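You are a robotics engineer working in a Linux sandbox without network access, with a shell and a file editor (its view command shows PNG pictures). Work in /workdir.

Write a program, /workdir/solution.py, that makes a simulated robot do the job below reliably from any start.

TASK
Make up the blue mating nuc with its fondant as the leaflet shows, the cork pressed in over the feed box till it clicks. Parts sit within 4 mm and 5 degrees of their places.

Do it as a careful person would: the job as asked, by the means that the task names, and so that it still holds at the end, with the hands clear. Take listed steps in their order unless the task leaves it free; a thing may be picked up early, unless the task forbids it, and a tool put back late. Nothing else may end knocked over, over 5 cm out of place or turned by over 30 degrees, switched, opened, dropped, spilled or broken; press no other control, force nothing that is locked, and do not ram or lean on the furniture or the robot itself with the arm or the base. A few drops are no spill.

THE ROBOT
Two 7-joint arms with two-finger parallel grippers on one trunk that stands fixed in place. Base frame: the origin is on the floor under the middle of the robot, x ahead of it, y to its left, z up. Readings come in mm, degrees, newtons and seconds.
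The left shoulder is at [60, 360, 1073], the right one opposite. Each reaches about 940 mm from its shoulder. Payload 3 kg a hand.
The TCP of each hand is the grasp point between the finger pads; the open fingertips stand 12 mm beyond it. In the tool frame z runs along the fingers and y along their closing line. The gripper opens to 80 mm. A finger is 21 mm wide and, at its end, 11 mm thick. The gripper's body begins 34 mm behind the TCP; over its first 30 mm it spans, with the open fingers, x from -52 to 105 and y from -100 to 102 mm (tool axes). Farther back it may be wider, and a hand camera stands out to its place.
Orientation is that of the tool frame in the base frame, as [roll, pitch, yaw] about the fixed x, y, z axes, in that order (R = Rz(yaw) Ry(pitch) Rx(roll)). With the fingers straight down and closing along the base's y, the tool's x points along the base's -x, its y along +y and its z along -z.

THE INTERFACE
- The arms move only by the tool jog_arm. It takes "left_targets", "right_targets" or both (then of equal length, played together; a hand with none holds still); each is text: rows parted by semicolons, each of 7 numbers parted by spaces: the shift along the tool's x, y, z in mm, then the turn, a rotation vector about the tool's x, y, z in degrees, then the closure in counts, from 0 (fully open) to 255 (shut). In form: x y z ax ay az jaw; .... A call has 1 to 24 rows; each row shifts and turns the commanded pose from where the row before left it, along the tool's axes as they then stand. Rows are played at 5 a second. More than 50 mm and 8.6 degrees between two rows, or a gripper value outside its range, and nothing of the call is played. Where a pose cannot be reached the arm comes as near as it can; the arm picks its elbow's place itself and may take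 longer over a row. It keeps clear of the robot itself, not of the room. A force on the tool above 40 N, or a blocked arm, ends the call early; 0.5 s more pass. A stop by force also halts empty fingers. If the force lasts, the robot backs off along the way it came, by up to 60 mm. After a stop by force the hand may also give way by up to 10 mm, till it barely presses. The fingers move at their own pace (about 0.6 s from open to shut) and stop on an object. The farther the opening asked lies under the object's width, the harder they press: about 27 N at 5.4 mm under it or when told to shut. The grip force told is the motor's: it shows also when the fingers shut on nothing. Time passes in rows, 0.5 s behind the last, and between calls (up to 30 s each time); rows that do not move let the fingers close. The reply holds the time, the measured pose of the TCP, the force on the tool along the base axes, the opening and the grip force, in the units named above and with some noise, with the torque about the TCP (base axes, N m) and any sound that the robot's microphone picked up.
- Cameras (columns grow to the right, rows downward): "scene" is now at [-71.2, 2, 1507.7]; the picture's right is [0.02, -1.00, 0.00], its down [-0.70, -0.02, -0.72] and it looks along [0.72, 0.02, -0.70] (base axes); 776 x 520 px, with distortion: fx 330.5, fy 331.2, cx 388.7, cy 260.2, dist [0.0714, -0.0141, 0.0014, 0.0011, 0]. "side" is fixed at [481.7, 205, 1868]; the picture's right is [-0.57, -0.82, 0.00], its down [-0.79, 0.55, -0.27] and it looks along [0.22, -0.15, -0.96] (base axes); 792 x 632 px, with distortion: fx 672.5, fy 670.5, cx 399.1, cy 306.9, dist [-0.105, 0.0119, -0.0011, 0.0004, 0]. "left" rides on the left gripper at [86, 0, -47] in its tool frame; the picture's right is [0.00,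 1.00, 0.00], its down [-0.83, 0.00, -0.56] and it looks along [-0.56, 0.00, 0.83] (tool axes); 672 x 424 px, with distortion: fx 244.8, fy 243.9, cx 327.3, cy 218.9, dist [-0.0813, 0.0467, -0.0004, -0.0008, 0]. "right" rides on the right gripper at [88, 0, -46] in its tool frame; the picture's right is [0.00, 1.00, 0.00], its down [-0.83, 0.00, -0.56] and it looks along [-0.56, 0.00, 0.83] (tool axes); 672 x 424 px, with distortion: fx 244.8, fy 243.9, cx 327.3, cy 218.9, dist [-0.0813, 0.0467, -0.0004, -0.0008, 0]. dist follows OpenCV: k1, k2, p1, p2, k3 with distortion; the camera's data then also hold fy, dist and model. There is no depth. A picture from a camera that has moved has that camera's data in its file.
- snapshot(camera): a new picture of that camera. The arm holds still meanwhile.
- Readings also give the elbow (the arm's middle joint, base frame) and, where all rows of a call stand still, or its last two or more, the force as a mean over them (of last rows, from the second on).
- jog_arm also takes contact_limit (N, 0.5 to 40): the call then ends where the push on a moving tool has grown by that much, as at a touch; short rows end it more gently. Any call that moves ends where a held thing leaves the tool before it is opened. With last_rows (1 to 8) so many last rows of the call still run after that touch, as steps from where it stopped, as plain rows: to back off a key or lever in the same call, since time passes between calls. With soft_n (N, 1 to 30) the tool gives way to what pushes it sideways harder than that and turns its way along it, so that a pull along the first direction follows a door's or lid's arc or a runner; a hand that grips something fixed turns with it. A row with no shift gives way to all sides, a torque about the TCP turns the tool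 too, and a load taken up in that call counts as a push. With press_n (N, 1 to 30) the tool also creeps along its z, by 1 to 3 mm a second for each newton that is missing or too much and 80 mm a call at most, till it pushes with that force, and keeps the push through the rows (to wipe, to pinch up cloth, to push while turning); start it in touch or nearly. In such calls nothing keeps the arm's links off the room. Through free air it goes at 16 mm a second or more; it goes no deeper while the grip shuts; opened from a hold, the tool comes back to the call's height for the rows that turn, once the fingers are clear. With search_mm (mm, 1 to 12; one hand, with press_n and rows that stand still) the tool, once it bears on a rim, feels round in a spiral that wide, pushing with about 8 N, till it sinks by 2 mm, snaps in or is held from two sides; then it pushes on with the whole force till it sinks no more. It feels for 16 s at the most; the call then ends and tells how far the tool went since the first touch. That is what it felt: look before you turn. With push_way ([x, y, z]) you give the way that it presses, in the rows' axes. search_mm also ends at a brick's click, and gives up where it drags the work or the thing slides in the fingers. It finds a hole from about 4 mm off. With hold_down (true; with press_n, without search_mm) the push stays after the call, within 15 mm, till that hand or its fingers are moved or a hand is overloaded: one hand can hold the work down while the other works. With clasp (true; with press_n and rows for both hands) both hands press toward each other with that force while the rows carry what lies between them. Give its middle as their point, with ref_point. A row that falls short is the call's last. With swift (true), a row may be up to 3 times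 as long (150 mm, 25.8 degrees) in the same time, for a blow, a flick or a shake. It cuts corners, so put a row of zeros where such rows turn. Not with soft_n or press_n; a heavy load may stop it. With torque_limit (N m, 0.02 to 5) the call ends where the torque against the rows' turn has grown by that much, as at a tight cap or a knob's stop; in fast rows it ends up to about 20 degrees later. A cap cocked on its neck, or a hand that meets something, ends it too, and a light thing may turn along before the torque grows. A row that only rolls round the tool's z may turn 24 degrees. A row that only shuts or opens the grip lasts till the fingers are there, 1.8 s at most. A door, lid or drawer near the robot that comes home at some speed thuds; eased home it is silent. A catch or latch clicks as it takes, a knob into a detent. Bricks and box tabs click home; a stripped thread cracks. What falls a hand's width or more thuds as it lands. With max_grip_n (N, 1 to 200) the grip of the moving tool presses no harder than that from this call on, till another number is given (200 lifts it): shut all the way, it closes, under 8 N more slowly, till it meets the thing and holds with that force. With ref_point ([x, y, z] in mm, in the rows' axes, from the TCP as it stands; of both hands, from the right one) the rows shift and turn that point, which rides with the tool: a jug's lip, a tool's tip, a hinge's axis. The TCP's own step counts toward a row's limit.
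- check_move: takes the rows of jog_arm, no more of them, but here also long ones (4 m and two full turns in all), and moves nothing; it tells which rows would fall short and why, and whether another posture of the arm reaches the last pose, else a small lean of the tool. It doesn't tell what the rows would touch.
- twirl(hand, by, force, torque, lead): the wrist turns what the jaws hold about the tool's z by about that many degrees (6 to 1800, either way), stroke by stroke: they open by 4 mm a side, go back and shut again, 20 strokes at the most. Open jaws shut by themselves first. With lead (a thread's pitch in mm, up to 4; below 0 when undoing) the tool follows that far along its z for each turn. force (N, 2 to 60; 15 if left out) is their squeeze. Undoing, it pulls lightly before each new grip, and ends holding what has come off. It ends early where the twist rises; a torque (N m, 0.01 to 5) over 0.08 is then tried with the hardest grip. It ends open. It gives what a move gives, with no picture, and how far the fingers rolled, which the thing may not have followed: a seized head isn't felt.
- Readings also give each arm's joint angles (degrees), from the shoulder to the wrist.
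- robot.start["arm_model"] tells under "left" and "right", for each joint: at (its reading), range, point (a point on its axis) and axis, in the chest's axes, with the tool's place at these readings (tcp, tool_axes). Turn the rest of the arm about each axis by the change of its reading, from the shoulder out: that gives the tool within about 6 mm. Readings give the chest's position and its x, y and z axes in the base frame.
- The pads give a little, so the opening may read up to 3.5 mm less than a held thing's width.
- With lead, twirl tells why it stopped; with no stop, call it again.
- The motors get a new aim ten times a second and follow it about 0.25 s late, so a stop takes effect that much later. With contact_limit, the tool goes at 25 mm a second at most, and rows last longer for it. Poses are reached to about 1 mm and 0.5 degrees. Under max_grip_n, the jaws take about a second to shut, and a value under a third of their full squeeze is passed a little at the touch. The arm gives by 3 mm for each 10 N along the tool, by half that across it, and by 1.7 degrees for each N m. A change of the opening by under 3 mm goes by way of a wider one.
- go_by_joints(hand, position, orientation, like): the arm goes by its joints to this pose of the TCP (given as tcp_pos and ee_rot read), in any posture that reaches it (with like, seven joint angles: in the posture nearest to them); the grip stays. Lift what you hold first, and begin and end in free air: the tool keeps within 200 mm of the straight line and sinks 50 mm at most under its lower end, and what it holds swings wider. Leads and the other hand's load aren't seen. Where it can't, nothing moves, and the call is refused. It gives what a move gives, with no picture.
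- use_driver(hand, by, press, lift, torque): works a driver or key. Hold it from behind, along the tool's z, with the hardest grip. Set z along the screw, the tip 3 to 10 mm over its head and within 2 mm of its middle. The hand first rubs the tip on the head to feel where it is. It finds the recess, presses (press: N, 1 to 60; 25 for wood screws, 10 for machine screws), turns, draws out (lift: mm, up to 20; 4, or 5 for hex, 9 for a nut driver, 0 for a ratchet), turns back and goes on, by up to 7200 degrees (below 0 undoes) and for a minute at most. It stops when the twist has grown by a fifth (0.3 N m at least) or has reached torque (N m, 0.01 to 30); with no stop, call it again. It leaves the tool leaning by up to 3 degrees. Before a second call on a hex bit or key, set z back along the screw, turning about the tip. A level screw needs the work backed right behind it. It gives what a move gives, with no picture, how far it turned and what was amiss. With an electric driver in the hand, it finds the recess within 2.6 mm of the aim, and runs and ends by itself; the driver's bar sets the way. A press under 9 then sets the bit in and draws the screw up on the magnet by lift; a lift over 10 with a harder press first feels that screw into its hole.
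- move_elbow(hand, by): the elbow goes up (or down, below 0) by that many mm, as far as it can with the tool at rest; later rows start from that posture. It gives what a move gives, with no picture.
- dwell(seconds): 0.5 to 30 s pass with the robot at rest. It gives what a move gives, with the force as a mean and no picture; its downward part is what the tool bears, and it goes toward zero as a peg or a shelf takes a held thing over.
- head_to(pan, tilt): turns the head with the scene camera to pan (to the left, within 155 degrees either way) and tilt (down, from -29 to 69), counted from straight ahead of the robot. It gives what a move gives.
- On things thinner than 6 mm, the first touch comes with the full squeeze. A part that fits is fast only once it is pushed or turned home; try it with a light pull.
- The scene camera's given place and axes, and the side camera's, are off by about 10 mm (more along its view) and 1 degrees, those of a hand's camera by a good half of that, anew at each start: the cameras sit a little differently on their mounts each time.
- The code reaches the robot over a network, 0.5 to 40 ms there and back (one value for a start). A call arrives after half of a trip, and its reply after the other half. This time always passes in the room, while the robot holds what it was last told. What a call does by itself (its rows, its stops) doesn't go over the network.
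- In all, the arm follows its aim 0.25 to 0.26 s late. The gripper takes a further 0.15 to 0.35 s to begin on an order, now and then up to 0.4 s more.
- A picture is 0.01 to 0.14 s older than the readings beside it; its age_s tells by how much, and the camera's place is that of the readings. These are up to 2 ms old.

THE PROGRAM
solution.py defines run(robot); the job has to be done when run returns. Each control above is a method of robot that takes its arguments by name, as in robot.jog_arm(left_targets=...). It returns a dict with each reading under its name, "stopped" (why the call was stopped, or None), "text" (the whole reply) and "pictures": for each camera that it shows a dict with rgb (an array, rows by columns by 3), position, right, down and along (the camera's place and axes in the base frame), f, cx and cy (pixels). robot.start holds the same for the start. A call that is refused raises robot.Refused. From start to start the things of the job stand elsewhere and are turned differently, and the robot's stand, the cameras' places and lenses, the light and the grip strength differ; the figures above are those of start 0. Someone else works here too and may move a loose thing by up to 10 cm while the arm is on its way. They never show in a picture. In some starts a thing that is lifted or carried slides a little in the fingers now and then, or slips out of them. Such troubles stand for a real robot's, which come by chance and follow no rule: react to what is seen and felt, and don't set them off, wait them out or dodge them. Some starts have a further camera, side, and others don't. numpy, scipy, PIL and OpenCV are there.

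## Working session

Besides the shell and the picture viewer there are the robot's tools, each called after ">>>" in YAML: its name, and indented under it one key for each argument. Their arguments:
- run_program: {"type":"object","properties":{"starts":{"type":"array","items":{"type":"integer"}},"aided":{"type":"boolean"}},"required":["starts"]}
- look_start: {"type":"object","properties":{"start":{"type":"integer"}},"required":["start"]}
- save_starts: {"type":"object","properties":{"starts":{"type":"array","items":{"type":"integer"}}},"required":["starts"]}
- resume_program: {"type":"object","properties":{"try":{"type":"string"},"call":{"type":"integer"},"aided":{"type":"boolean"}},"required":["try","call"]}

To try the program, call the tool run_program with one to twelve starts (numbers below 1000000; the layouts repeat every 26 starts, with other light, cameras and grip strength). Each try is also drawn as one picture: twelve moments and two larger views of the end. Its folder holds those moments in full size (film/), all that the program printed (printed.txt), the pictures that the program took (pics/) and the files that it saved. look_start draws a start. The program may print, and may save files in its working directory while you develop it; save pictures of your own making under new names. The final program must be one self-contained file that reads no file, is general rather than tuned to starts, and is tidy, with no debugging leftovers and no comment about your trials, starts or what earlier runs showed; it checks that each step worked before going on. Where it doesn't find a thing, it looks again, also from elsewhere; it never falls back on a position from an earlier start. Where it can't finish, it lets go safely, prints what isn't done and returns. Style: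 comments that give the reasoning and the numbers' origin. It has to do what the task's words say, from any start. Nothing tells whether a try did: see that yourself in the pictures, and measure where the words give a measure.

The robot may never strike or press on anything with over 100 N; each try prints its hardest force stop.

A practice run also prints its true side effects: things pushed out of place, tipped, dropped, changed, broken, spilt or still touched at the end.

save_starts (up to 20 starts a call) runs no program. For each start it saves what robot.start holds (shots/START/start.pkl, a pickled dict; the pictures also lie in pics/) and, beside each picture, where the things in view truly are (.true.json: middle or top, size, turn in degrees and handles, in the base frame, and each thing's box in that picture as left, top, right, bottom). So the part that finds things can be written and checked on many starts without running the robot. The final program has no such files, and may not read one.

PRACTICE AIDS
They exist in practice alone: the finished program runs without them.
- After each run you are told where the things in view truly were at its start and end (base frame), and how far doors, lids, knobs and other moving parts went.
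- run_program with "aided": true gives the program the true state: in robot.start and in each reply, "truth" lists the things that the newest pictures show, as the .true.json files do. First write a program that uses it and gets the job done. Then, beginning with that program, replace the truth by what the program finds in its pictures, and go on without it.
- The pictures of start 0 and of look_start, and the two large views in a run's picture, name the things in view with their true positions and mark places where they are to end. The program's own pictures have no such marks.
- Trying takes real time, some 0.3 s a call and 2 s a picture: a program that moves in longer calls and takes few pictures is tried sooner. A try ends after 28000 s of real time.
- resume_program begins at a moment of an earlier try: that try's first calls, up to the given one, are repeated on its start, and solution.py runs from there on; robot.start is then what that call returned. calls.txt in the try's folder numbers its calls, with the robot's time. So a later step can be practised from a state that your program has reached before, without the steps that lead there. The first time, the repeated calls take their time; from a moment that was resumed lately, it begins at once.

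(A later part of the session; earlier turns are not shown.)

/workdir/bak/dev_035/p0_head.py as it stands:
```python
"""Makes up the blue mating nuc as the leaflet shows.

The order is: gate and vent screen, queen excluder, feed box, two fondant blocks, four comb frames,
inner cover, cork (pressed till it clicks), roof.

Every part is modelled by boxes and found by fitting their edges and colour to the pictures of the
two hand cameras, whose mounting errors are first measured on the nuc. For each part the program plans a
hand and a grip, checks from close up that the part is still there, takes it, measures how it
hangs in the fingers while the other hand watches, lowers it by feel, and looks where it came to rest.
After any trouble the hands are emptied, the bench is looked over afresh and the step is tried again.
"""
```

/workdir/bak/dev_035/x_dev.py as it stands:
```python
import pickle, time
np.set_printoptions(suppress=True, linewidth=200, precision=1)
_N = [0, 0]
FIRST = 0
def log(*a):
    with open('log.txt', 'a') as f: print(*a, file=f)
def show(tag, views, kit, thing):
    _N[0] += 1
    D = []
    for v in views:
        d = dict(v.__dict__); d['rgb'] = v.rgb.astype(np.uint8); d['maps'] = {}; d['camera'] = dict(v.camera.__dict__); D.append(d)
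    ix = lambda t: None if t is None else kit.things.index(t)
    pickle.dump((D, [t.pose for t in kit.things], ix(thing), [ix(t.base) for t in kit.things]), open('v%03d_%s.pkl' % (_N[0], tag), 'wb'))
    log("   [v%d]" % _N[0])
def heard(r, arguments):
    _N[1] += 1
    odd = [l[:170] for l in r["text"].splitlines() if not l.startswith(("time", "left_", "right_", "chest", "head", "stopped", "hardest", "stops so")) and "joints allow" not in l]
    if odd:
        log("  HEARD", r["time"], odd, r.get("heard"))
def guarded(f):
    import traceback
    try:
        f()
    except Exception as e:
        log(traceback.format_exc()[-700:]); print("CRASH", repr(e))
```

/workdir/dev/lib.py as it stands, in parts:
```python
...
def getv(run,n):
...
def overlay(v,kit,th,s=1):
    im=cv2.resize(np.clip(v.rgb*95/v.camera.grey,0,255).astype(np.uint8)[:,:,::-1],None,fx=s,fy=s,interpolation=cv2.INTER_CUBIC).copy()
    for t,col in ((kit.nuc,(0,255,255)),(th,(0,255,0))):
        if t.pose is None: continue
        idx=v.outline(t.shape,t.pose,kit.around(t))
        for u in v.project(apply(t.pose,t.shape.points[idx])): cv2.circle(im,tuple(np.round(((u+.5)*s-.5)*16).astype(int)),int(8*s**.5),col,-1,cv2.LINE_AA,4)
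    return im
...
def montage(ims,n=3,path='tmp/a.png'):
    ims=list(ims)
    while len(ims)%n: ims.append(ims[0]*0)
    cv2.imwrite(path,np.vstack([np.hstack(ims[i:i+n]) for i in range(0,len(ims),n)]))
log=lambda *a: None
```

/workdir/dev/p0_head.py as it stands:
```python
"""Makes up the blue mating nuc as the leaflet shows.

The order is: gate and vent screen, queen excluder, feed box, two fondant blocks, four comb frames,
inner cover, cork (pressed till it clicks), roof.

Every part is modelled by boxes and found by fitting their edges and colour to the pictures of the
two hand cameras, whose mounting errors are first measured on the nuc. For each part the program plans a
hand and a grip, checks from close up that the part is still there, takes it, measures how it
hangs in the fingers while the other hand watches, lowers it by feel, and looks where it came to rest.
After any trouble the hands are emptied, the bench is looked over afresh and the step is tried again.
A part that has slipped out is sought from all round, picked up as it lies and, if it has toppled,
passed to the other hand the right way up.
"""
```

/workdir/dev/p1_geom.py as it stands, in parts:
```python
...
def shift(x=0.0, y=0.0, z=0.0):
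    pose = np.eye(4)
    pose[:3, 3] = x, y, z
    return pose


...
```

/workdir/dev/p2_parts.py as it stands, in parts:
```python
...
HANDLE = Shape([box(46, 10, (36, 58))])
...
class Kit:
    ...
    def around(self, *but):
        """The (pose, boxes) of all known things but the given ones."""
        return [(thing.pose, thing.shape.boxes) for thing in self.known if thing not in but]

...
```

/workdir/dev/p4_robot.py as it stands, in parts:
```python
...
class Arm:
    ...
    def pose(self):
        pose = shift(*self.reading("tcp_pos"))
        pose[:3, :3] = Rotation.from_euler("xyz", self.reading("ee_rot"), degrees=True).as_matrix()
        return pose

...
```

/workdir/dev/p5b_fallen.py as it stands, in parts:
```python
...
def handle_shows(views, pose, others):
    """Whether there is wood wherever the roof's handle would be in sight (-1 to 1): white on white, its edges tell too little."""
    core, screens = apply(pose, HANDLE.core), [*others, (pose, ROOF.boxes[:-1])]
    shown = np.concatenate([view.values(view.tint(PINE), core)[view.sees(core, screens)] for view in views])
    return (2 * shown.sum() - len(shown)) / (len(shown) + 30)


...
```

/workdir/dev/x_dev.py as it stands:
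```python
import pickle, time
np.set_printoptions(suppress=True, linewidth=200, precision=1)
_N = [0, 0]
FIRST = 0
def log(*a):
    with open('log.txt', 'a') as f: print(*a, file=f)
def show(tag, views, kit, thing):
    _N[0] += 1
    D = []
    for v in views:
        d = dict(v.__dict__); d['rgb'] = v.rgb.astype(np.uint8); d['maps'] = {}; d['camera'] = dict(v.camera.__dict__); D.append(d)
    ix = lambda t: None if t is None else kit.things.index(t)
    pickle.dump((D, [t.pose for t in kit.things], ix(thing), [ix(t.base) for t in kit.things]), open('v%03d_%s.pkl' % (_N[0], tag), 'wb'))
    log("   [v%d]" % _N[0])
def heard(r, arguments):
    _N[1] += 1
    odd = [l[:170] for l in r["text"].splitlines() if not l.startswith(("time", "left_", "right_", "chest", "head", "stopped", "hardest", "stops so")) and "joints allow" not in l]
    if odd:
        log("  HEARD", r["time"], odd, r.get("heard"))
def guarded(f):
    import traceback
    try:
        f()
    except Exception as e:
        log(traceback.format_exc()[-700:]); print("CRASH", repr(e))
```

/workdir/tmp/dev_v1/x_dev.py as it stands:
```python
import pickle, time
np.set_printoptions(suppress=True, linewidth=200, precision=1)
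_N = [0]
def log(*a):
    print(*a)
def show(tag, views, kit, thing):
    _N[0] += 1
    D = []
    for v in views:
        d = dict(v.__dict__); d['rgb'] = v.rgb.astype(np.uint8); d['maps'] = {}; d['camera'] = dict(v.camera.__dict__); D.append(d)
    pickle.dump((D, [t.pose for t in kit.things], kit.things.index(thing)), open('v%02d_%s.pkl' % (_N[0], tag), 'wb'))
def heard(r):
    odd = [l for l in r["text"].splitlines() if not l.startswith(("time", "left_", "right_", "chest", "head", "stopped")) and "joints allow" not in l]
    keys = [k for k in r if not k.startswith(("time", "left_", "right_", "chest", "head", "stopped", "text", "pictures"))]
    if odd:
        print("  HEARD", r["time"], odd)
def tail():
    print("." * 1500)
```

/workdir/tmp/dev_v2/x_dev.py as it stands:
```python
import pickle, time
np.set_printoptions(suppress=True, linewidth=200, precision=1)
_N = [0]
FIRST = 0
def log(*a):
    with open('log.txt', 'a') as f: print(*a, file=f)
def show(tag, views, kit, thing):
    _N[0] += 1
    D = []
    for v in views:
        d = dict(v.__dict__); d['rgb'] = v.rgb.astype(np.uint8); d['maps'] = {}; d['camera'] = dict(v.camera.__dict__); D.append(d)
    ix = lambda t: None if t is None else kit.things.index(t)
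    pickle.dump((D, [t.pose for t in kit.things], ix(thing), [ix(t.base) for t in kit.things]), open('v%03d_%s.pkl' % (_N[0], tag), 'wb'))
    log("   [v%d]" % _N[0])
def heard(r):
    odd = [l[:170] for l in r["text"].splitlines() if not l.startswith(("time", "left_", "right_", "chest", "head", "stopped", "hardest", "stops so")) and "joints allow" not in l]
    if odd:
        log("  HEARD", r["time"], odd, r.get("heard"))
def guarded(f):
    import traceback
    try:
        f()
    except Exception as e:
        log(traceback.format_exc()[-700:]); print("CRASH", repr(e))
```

```bash
cd /workdir; mkdir -p bak/dev_037; cp dev/*.py dev/*.sh bak/dev_037/; python3 dev/final.py bak/final_037.py; grep -h "pressed" runs/037_*/log.txt | tr -s ' ' | tr '\n' ';'; echo; sed -n '/^STEP roof/,$p' runs/037_start180/log.txt | grep -v "^  at\|fits\|found [^r]\|elbow" | cut -c1-150 | head -30
```

```text
2111 lines; longest 136
 pressed -1.2 [-5.8, -4.8, 17.0] 1; pressed -1.1 [-6.7, -3.6, 15.6] 1; pressed -1.3 [-6.1, -5.1, 17.2] 1; pressed -1.3 [-3.3, -1.2, 18.5] 1; pressed -0.7 [-2.9, -2.3, 15.1] 1; pressed -1.4 [-4.5, -4.9, 17.8] 1; pressed -1.2 [-6.6, -2.9, 15.6] 1; pressed -1.1 [-4.2, -3.1, 15.2] 1; pressed -1.1 [-5.4, -1.8, 16.5] 1; pressed -1.1 [-6.9, -3.2, 17.9] 1; pressed -0.6 [-7.3, -2.9, 17.1] 1; pressed -1.4 [-6.7, -3.0, 18.3] 1;
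STEP roof t 580.2
 plan left [866.  327.4 793.    5.   -0.  -86.6] open 36 price 8.2
   [v62]
  see roof [ 0.  -0.5 -0.1] 1.0
   [v63]
  see roof [ 2.8 -1.3  0.4] 0.69
 grip 0.1 20 30.2 [0.8, -0.1, 0.2]
TROUBLE roof the fingers missed it t 589.9
  found roof [863.9 390.1  93.9] 0.83
   [v64]
 plan left [862.8 391.1 792.9   5.   -5.  -86.3] open 36 price 8.0
   [v65]
  see roof [ 0.5 -0.1 -0.1] 1.0
   [v66]
  see roof [-0.2 -0.4  0.3] 0.79
 grip 20.0 20 41.1 [-0.7, -0.8, 2.9]
 held [-0.3  0.3 -0.4  0.9  0.   0. ] 0.9
  see nuc [-0.3 -0.1  0.1] 0.98
   [v67]
  STOP left row 6 (left hand): the force on the tool changed by as much [623.8 139.7 903.9] goal [621.8 141.1 901.2] [0.1, 1.1, -1.5]
  down 0.0 [ 0.8 -0.1  0.4] [0.1, 1.1, -1.5] 19.9
 placed [-0.6 -0.1 -0.2  0.1  0.   0.1] 0.97
   [v68]
```

```bash
cd /workdir; export OMP_NUM_THREADS=1; python3 - <<'EOF'
exec(open('dev/lib.py').read())
ims=[]
for n in (62,63,66):
    V,kit,th=getv('037_start180',n); ims+=[cv2.resize(overlay(v,kit,th),None,fx=.7,fy=.7,interpolation=cv2.INTER_AREA) for v in V]
montage(ims,3)
EOF
```

```text
(no output)
```

View /workdir/tmp/a.png

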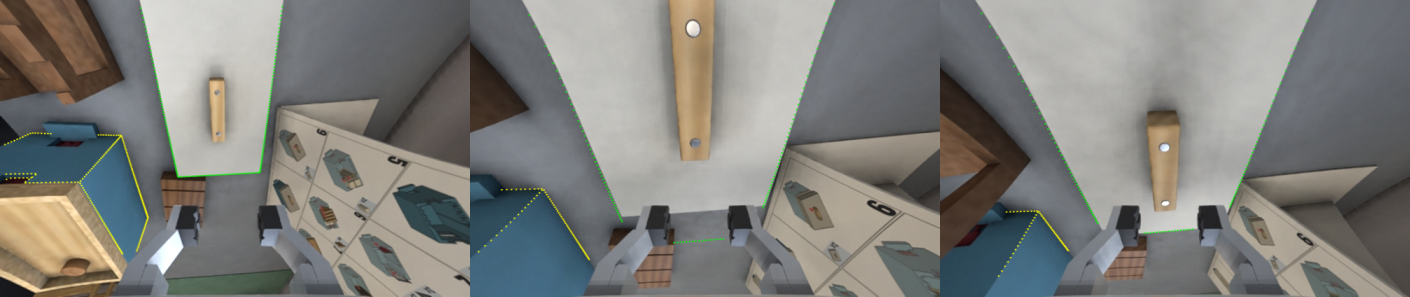

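```bash
cd /workdir; sed -n '1,/^def fit_resting/p' dev/p3_vision.py
```

```text
# ---------------------------------------------------------------------------
# Pictures, and fitting shapes to their edges
# ---------------------------------------------------------------------------
def sample(image, pixels):
    """Bilinear values of an image at an array of (column, row) places."""
    count = pixels.size // 2
    grid = np.zeros((count // 200 + 1, 200, 2), np.float32)  # remap takes no very long rows
    grid.reshape(-1, 2)[:count] = pixels.reshape(-1, 2)
    values = cv2.remap(image, grid, None, cv2.INTER_LINEAR, borderMode=cv2.BORDER_REPLICATE)
    return values.reshape(-1, *image.shape[2:])[:count].reshape(pixels.shape[:-1] + image.shape[2:])


def directions(image, blur):
    """Edge directions as (cos, sin) of their double angle, faded out under a slope of 0.03 a pixel."""
    smooth = cv2.GaussianBlur(image, (0, 0), 0.7)
    gx, gy = (np.atleast_3d(cv2.Sobel(smooth, cv2.CV_32F, *order, scale=0.125)) for order in ((1, 0), (0, 1)))
    xx, yy, xy = (gx * gx).mean(2), (gy * gy).mean(2), (gx * gy).mean(2)
    return cv2.GaussianBlur(np.dstack([xx - yy, 2 * xy]) / (xx + yy + 0.03 ** 2)[..., None], (0, 0), blur)


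class Camera:
    """What is learnt about a hand camera: its mounting error, and the colour that it gives the grey bench."""

    def __init__(self):
        self.error = np.eye(4)
        self.grey = None


class View:
    """One picture of a hand camera; screens are the (pose, boxes) of the hands that block the sight."""

    def __init__(self, picture, camera, screens):
        self.camera, self.screens = camera, screens
        self.told = shift(*picture["position"])
        axes = np.array([picture["right"], picture["down"], picture["along"]], float).T
        self.told[:3, :3] = Rotation.from_matrix(axes).as_matrix()
        self.focal = np.array([picture["f"], picture.get("fy", picture["f"])], float)
        self.middle = np.array([picture["cx"], picture["cy"]], float)
        self.dist = np.array(picture.get("dist", np.zeros(5)), float)
        self.rgb = np.asarray(picture["rgb"], np.float32)
        self.size = np.array(self.rgb.shape[1::-1])
        self.maps = {}

    @property
    def pose(self):
        return self.told @ self.camera.error

    def project(self, points, pose=None):
        """Pixels of base points. Points behind or far beside the camera land off the picture."""
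        back = inverse(self.pose if pose is None else pose)
        local = back[:3, :3] @ np.reshape(points, (-1, 3)).T + back[:3, 3:]
        x, y = np.clip(local[:2] / np.maximum(local[2], 1.0), -3, 3)
        k1, k2, p1, p2, k3 = self.dist
        r2 = x * x + y * y
        capped = np.minimum(r2, 3.0)  # the lens polynomial holds only out to the picture's corners
        radial = 1 + capped * (k1 + capped * (k2 + capped * k3)) + 2 * p1 * y + 2 * p2 * x
        pixels = np.empty((len(x), 2))
        pixels[:, 0] = (x * radial + p2 * r2) * self.focal[0] + self.middle[0]
        pixels[:, 1] = (y * radial + p1 * r2) * self.focal[1] + self.middle[1]
        return pixels.reshape(*np.shape(points)[:-1], 2)

    def within(self, pixels, margin=4):
        column, row = pixels[..., 0], pixels[..., 1]
        return (column > margin) & (row > margin) & (column < self.size[0] - 1 - margin) & (row < self.size[1] - 1 - margin)

    def sees(self, points, others=()):
        """Which base points are in the picture, clear of the hands and of the other things."""
        seen = self.within(self.project(points))
        eye = self.pose[:3, 3]
        for pose, boxes in self.screens:
            seen[seen] = ~hidden(eye, points[seen], pose, boxes, grow=1.5)
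        for pose, boxes in others:
            seen[seen] = ~hidden(eye, points[seen], pose, boxes, grow=-0.2)
        return seen

    def outline(self, shape, pose, others=()):
        """Indices of the shape's edge points that this view would show at that pose."""
        return np.flatnonzero(self.sees(apply(pose, shape.points), [(pose, shape.boxes), *others]))

    def bench_colour(self):
        """The commonest colour on the bench's plane."""
        grid = np.array(list(itertools.product(range(560, 1000, 20), range(-500, 500, 20), [TABLE])))
        colours = sample(cv2.GaussianBlur(self.rgb, (0, 0), 1.5), self.project(grid[self.sees(grid)]))
        casts = np.log(colours[:, ::2] + 1) - np.log(colours[:, 1:2] + 1)
        alike = np.linalg.norm(casts[:, None] - casts, axis=2) < 0.025
        return np.median(colours[alike[alike.sum(1).argmax()]], 0)

    def tint(self, colour):
        """1 where the picture has that colour, else 0."""
        if colour not in self.maps:
            hsv = cv2.cvtColor(cv2.GaussianBlur(self.rgb, (0, 0), 0.7) / self.camera.grey, cv2.COLOR_RGB2HSV)
            self.maps[colour] = np.zeros(hsv.shape[:2], np.float32)
            for low, high in np.reshape(colour, (-1, 3, 2)).transpose(0, 2, 1):
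                hsv[..., 0] = low[0] + (hsv[..., 0] - low[0]) % 360
                self.maps[colour][((hsv >= low) & (hsv <= high)).all(2)] = 1
        return self.maps[colour]

    def values(self, image, points):
        """What an image of this view holds at base points; 0 outside it."""
        pixels = self.project(points)
        return sample(image, pixels) * self.within(pixels, 0)

    def without(self, image, things):
        """A copy of an image of this view with those things and the hand's own fingers blanked out."""
        image, (hand, boxes) = image.copy(), self.screens[0]
        hulls = [apply(thing.pose, FRAME.points if thing.shape is FRAME else corners([thing.shape.bounds])) for thing in things]
        for hull in hulls + [apply(hand, corners([finger])) for finger in boxes[:8]]:
            cv2.fillConvexPoly(image, cv2.convexHull(self.project(hull).round().astype(np.int32)), 0)
        return image

    def grain(self, blur):
        """The picture's edge directions. Logarithms make them the same in dim and bright light."""
        if blur not in self.maps:
            self.maps[blur] = directions(np.log(self.rgb + 15), blur)
        return self.maps[blur]

    def agreement(self, shape, some, poses, grain):
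        """For each pose, how well the grain runs along some edge points of the shape (-1 to 1)."""
        pixels = self.project(apply_all(poses, shape.points[some]))
        along = self.project(apply_all(poses, shape.points[some] + shape.ways[some])) - pixels
        tx, ty = along[..., 0], along[..., 1]
        field = sample(grain, pixels)
        score = ((ty * ty - tx * tx) * field[..., 0] - 2 * tx * ty * field[..., 1]) / (tx * tx + ty * ty + 1e-9)
        # An edge counts only if one of its faces is turned to the camera.
        eyes = (self.pose[:3, 3] - poses[:, None, :3, 3]) @ poses[:, :3, :3]
        facing = ((eyes - shape.points[some]) * shape.outs[some] > 0).any(2)
        return (score * facing * self.within(pixels)).sum(1) / (facing.sum(1) + 1)

    def edges(self, points, ways, reach):
        """Look across each edge point for a colour step within reach pixels.

        Gives which points have one, and for those the step's pixel and the edge's normal.
        """
        pixels = self.project(points)
        along = self.project(points + ways) - pixels
        along /= np.linalg.norm(along, axis=1, keepdims=True) + 1e-9
        normal = along[:, ::-1] * [1, -1]
        steps = np.arange(-reach - 1, reach + 1.01, 0.5)
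        line = pixels[:, None] + normal[:, None] * steps[:, None]
        colour = sum(sample(self.rgb, line + k * along[:, None]) for k in (-1, 0, 1)) / 3
        slope = np.linalg.norm(colour[:, 2:] - colour[:, :-2], axis=2)
        before, here, after = slope[:, :-2], slope[:, 1:-1], slope[:, 2:]
        offsets = steps[2:-2]
        # 4 grey levels a pixel lies above the cameras' grain; near steps count more than far ones.
        worth = np.sqrt(here) * np.exp(-(offsets / reach) ** 2) * ((here >= before) & (here > after) & (here > 4))
        rows, best = np.arange(len(points)), worth.argmax(1)
        found = worth[rows, best] > 0
        a, b, c = before[rows, best], here[rows, best], after[rows, best]
        offset = offsets[best] + 0.25 * (a - c) / np.minimum(a - 2 * b + c, -1e-6)
        return found, (pixels + normal * offset[:, None])[found], normal[found]


def spread(pose, frame, ranges):
    """All poses on a grid round pose; ranges maps a freedom of frame (0 to 5) to its values."""
    local = inverse(frame) @ pose
    grid = np.zeros((int(np.prod([len(v) for v in ranges.values()])), 6))
    grid[:, list(ranges)] = list(itertools.product(*ranges.values()))
    return frame @ poses_of(Rotation.from_rotvec(grid[:, 3:], degrees=True), grid[:, :3]) @ local


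def sweep(views, shape, pose, frame, ranges, blur, others=()):
    """The pose of the grid whose edges agree best with the views."""
    poses = spread(pose, frame, ranges)
    total = np.zeros(len(poses))
    for view in views:
        shown = view.outline(shape, pose, others)
        if len(shown):
            few = shown[::len(shown) // 150 + 1]
            total += len(shown) * view.agreement(shape, few, poses, view.grain(blur))
    return poses[total.argmax()] if total.any() else pose


def matches(view, shape, pose, reach, others=()):
    """Edge points of the shape that are found in the view, their pixels and normals; and how many were sought."""
    shown = view.outline(shape, pose, others)
    if not len(shown):
        return np.zeros((0, 3)), np.zeros((0, 2)), np.zeros((0, 2)), 0
    found, pixels, normals = view.edges(apply(pose, shape.points[shown]), shape.ways[shown] @ pose[:3, :3].T, reach)
    return shape.points[shown][found], pixels, normals, len(shown)


def solve(misses, start, sigma, noise):
    """Gauss-Newton on pixel misses with Cauchy weights and a prior of sigma round zero."""
    x = start.copy()
    free = np.flatnonzero(sigma > 0)
    base = misses(x)
    slopes = np.array([(misses(x + 0.01 * np.eye(len(x))[k]) - base) / 0.01 for k in free]).T
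    for _ in range(6):
        miss = base + slopes @ (x - start)[free]
        # Neighbouring points err together, so each counts as a quarter of a measurement.
        weight = 0.25 / (noise ** 2 + miss ** 2)
        stiff = (slopes.T * weight) @ slopes + np.diag(sigma[free] ** -2.0)
        x[free] -= np.linalg.solve(stiff, slopes.T @ (weight * miss) + x[free] / sigma[free] ** 2)
    return x


def refine(views, shape, pose, frame, sigma, others=(), reaches=(3, 2, 1.5, 1.5), first=None):
    """Fit the pose to the views' edges, moving it in frame with a prior of sigma (6 numbers).

    The fit begins at first, if given, while the prior stays centred on pose.
    """
    local = inverse(frame) @ pose
    x = np.zeros(6) if first is None else six_of(inverse(frame) @ first @ inverse(local))
    for reach in reaches:
        seen = [(view, *matches(view, shape, frame @ nudge(x) @ local, reach, others)) for view in views]

        def misses(six):
            moved = frame @ nudge(six) @ local
            return np.concatenate([((view.project(apply(moved, points)) - pixels) * normals).sum(1)
                                   for view, points, pixels, normals, _ in seen])

        x = solve(misses, x, np.array(sigma, float), reach / 5)
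    return frame @ nudge(x) @ local


def support(views, shape, pose, others=()):
    """The share of the shape's visible edge points that have an edge within 0.8 pixels."""
    hits = sought = 0
    for view in views:
        points, pixels, normals, count = matches(view, shape, pose, 1.5, others)
        hits += np.sum(np.abs(((view.project(apply(pose, points)) - pixels) * normals).sum(1)) < 0.8)
        sought += count
    return hits / max(sought, 12)


def calibrate(views, shape, pose):
    """Find the cameras' mounting errors together with the pose of a shape that stands on the table.

    Each view is first fitted by itself, since the errors (about 6 mm and 0.6 degrees)
    put the edges further off than they can be matched in one go.
    """
    cameras = list(dict.fromkeys(view.camera for view in views))
    own = []
    for view in views:
        alone = sweep([view], shape, pose, pose, {0: span(21, 3), 1: span(21, 3), 2: span(8, 4), 5: span(3, 1.5)}, 2.0)
        own.append(refine([view], shape, alone, alone, [9, 9, 9, 2, 2, 2], reaches=(5, 4, 3, 2, 1.5)))
    x = np.zeros(6 + 6 * len(cameras))
    sigma = np.array([30, 30, 0, 0, 0, 10] + [8, 8, 8, 1, 1, 1] * len(cameras), float)
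    for noise in (5, 2, 0.6, 0.3, 0.3):
        seen = [(view, *matches(view, shape, alone, 1.5)) for view, alone in zip(views, own)]

        def misses(every):
            errors = {camera: nudge(six) for camera, six in zip(cameras, every[6:].reshape(-1, 6))}
            moved = pose @ nudge(every[:6])
            return np.concatenate([
                ((view.project(apply(moved, points), view.told @ errors[view.camera]) - pixels) * normals).sum(1)
                for view, points, pixels, normals, _ in seen])

        x = solve(misses, x, sigma, noise)
        if noise < 1:
            own = [pose @ nudge(x[:6])] * len(views)
            for camera, six in zip(cameras, x[6:].reshape(-1, 6)):
                camera.error = nudge(six)
    return own[0]


def tints(views, thing, pose, others):
    """For each point of the thing's core that is in sight, whether it has the thing's colour."""
    core = apply(pose, thing.shape.core)
    return np.concatenate([view.values(view.tint(thing.colour), core)[view.sees(core, others)] for view in views])


def credit(views, thing, pose, others):
    """How well the views bear out the thing at that pose, by its edges and its colour (0 to 1)."""
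    shown = tints(views, thing, pose, others)
    # With under a sixth of it in sight a thing counts as less and less seen.
    colour = shown.sum() / max(len(shown), len(thing.shape.core) / 6)
    return min(1.0, colour / 0.8) * support(views, thing.shape, pose, others)


def proposals(view, tint, thing, rest, centre, reach, count):
    """The likeliest poses of the thing within reach of centre.

    tint marks its colour in the view; rest is its pose but for place and heading.
    """
    shape = thing.shape
    grid = np.array(list(itertools.product(centre[0] + span(reach[0], 6), centre[1] + span(reach[1], 6), [0.0])))
    core = apply(rest, shape.core[np.linspace(0, len(shape.core) - 1, 24).astype(int)])
    # First by colour alone, with the points spun round so that the heading does not matter.
    spun = np.array([apply(turn(z=137.5 * k), point) for k, point in enumerate(core)])
    share = view.values(tint, grid[:, None] + spun).mean(1)
    grid, share = grid[share > 0.08], share[share > 0.08]
    # The same colour all round speaks for something larger, such as the leaflet.
    top = apply(rest, shape.middle)
    ring = np.array([apply(turn(z=angle), [0.75 * norm(shape.size), 0, top[2]]) for angle in range(0, 360, 30)])
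    alone = 1 - 0.9 * view.values(tint, grid[:, None] + ring).mean(1)
    best = np.argsort(-share * alone)[:1200]
    grid, alone = grid[best], alone[best]
    # Then for each heading, in steps that move a corner by 10 mm.
    found = np.zeros((0, 5))
    for yaw in np.arange(0, 360 / len(thing.twins), min(10.0, np.degrees(20 / norm(shape.size[:2])))):
        share = view.values(tint, grid[:, None] + apply(turn(z=yaw), core)).mean(1)
        found = np.vstack([found, np.c_[share * alone, grid, np.full(len(grid), yaw)][share > 0.45]])
    if not len(found):
        return []
    found = found[np.argsort(-found[:, 0])[:5000]]
    poses = poses_of(Rotation.from_euler("z", found[:, 4:], degrees=True), found[:, 1:4]) @ rest
    # Last by the edges that show from half of all sides, blurred by half a step of the grid.
    eyes = [top + [250 * x, 250 * y, 400] for x in (-1, 1) for y in (-1, 1)]
    hid = sum(hidden(eye, apply(rest, shape.points), rest, shape.boxes, grow=-0.2).astype(int) for eye in eyes)
    shown = np.flatnonzero(hid <= 2)
    blur = float(np.clip(round(3 * view.focal[0] / (view.pose[2, 3] - top[2])), 2, 6))
    grain = view.grain(blur) / 2 + directions(tint, blur)  # the outline of its colour tells the most
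    score = found[:, 0] * view.agreement(shape, shown[::len(shown) // 90 + 1], poses, grain)
    chosen = []
    while len(chosen) < count and score.max() > 0:
        best = score.argmax()
        chosen.append(poses[best])
        score[(np.linalg.norm(found[:, 1:3] - found[best, 1:3], axis=1) < 16)
              & (np.abs(wrap((found[:, 4] - found[best, 4]) * len(thing.twins))) < 30 * len(thing.twins))] = 0
    return chosen


def fit_resting(views, thing, pose, others, reach=4.0):
```

```bash
cd /workdir; export OMP_NUM_THREADS=1; cat > tmp/d11.py <<'EOF'
exec(open('dev/lib.py').read())
import re
np.set_printoptions(suppress=True,precision=2,linewidth=200)
S=[]
for f in sorted(glob.glob('runs/03[4567]_*/log.txt')):
    run=f.split('/')[1]; L=open(f).read().split('\n')
    for i,l in enumerate(L):
        if l.startswith('  see roof'):
            m=int(L[i-1].split('v')[1][:-1]); V,kit,th=getv(run,m); o=kit.around(th)
            s=[handle_shows(V,th.pose@shift(d),o) for d in (0,15,-15,30,-30,60,-60)]; S.append(s)
            if s[0]<0.5: print(run,m,l,np.array(s))
S=np.array(S); print(len(S)); print(np.percentile(S,[5,10,50,90,100],axis=0), len(HANDLE.core))
EOF
python3 tmp/d11.py
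```

```text
035_start11 59   see roof [ 0.5  0.5 -0.1] 1.0 [ 0.15  0.14  0.18  0.12  0.24 -0.04  0.39]
037_start180 63   see roof [ 2.8 -1.3  0.4] 0.69 [-0.24  0.02 -0.45  0.23 -0.64  0.65 -0.75]
70
[[ 0.62  0.4   0.48  0.17  0.26 -0.31 -0.23]
 [ 0.63  0.42  0.49  0.18  0.28 -0.29 -0.22]
 [ 0.67  0.48  0.56  0.22  0.34 -0.22 -0.17]
 [ 0.69  0.51  0.64  0.26  0.49 -0.11 -0.02]
 [ 0.7   0.59  0.67  0.46  0.53  0.65  0.39]] 90
```

```bash
cd /workdir && ls dev bak && cat dev/final.py && wc -l dev/p*.py dev/x_dev.py
```

```text
bak:
dev_025
dev_035
dev_037
final_025.py
final_037.py
solution_025_dev.py

dev:
b.sh
base0.py
build.py
final.py
lg.sh
lg2.sh
lib.py
p0_head.py
p1_geom.py
p2_parts.py
p3_vision.py
p4_robot.py
p5_find.py
p5b_fallen.py
p6_plan.py
p7_job.py
stats.py
sub.py
t2.py
t_cal.py
t_cal0.py
t_fall.py
t_fall.sh
t_find.py
t_load.py
t_parts.py
t_plan.py
t_rec.py
tr.sh
util.py
v.py
x_dev.py
x_exp.py
x_exp2.py
x_exp_collect.py
x_motion.py
x_survey.py
import re,sys
parts='p1_geom p2_parts p3_vision p4_robot p5_find p6_plan p7_job'.split()
import os
if os.path.exists('/workdir/dev/p5b_fallen.py'): parts.insert(5,'p5b_fallen')
text=open('/workdir/dev/p0_head.py').read().rstrip('\n')+'\n'+'\n\n'.join(open(f'/workdir/dev/{p}.py').read().rstrip('\n')+'\n' for p in parts)
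text=text.replace('    guarded(Job(robot).run)  # dev','    Job(robot).run()')
text=text.replace('itertools.islice(self.steps(), FIRST, None)','self.steps()')
text='\n'.join(l for l in text.split('\n') if not l.endswith('# dev'))
text=text.replace('''    pose, worth = max(fits, key=lambda fit: fit[1] + 0.05 * (fit is fits[0]))
    return pose
''','''    return max(fits, key=lambda fit: fit[1] + 0.05 * (fit is fits[0]))[0]
''').replace('''        pose = refine(views, shape, guess, guess, [0.2, 0.2, 6, 0, 0, 0], others, first=slid)
        return pose
''','''        return refine(views, shape, guess, guess, [0.2, 0.2, 6, 0, 0, 0], others, first=slid)
''')
assert not re.search(r'\b(log|show|heard|guarded)\(|FIRST',text.replace('np.log(','')), re.findall(r'.*(?:\blog|\bshow|\bheard|guarded)\(.*',text)
open(sys.argv[1] if len(sys.argv)>1 else '/workdir/solution.py','w').write(text)
print(len(text.split('\n')),'lines; longest',max(map(len,text.split('\n'))))
    13 dev/p0_head.py
   210 dev/p1_geom.py
   218 dev/p2_parts.py
   333 dev/p3_vision.py
   247 dev/p4_robot.py
   161 dev/p5_find.py
   118 dev/p5b_fallen.py
   170 dev/p6_plan.py
   665 dev/p7_job.py
    25 dev/x_dev.py
  2160 total
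```

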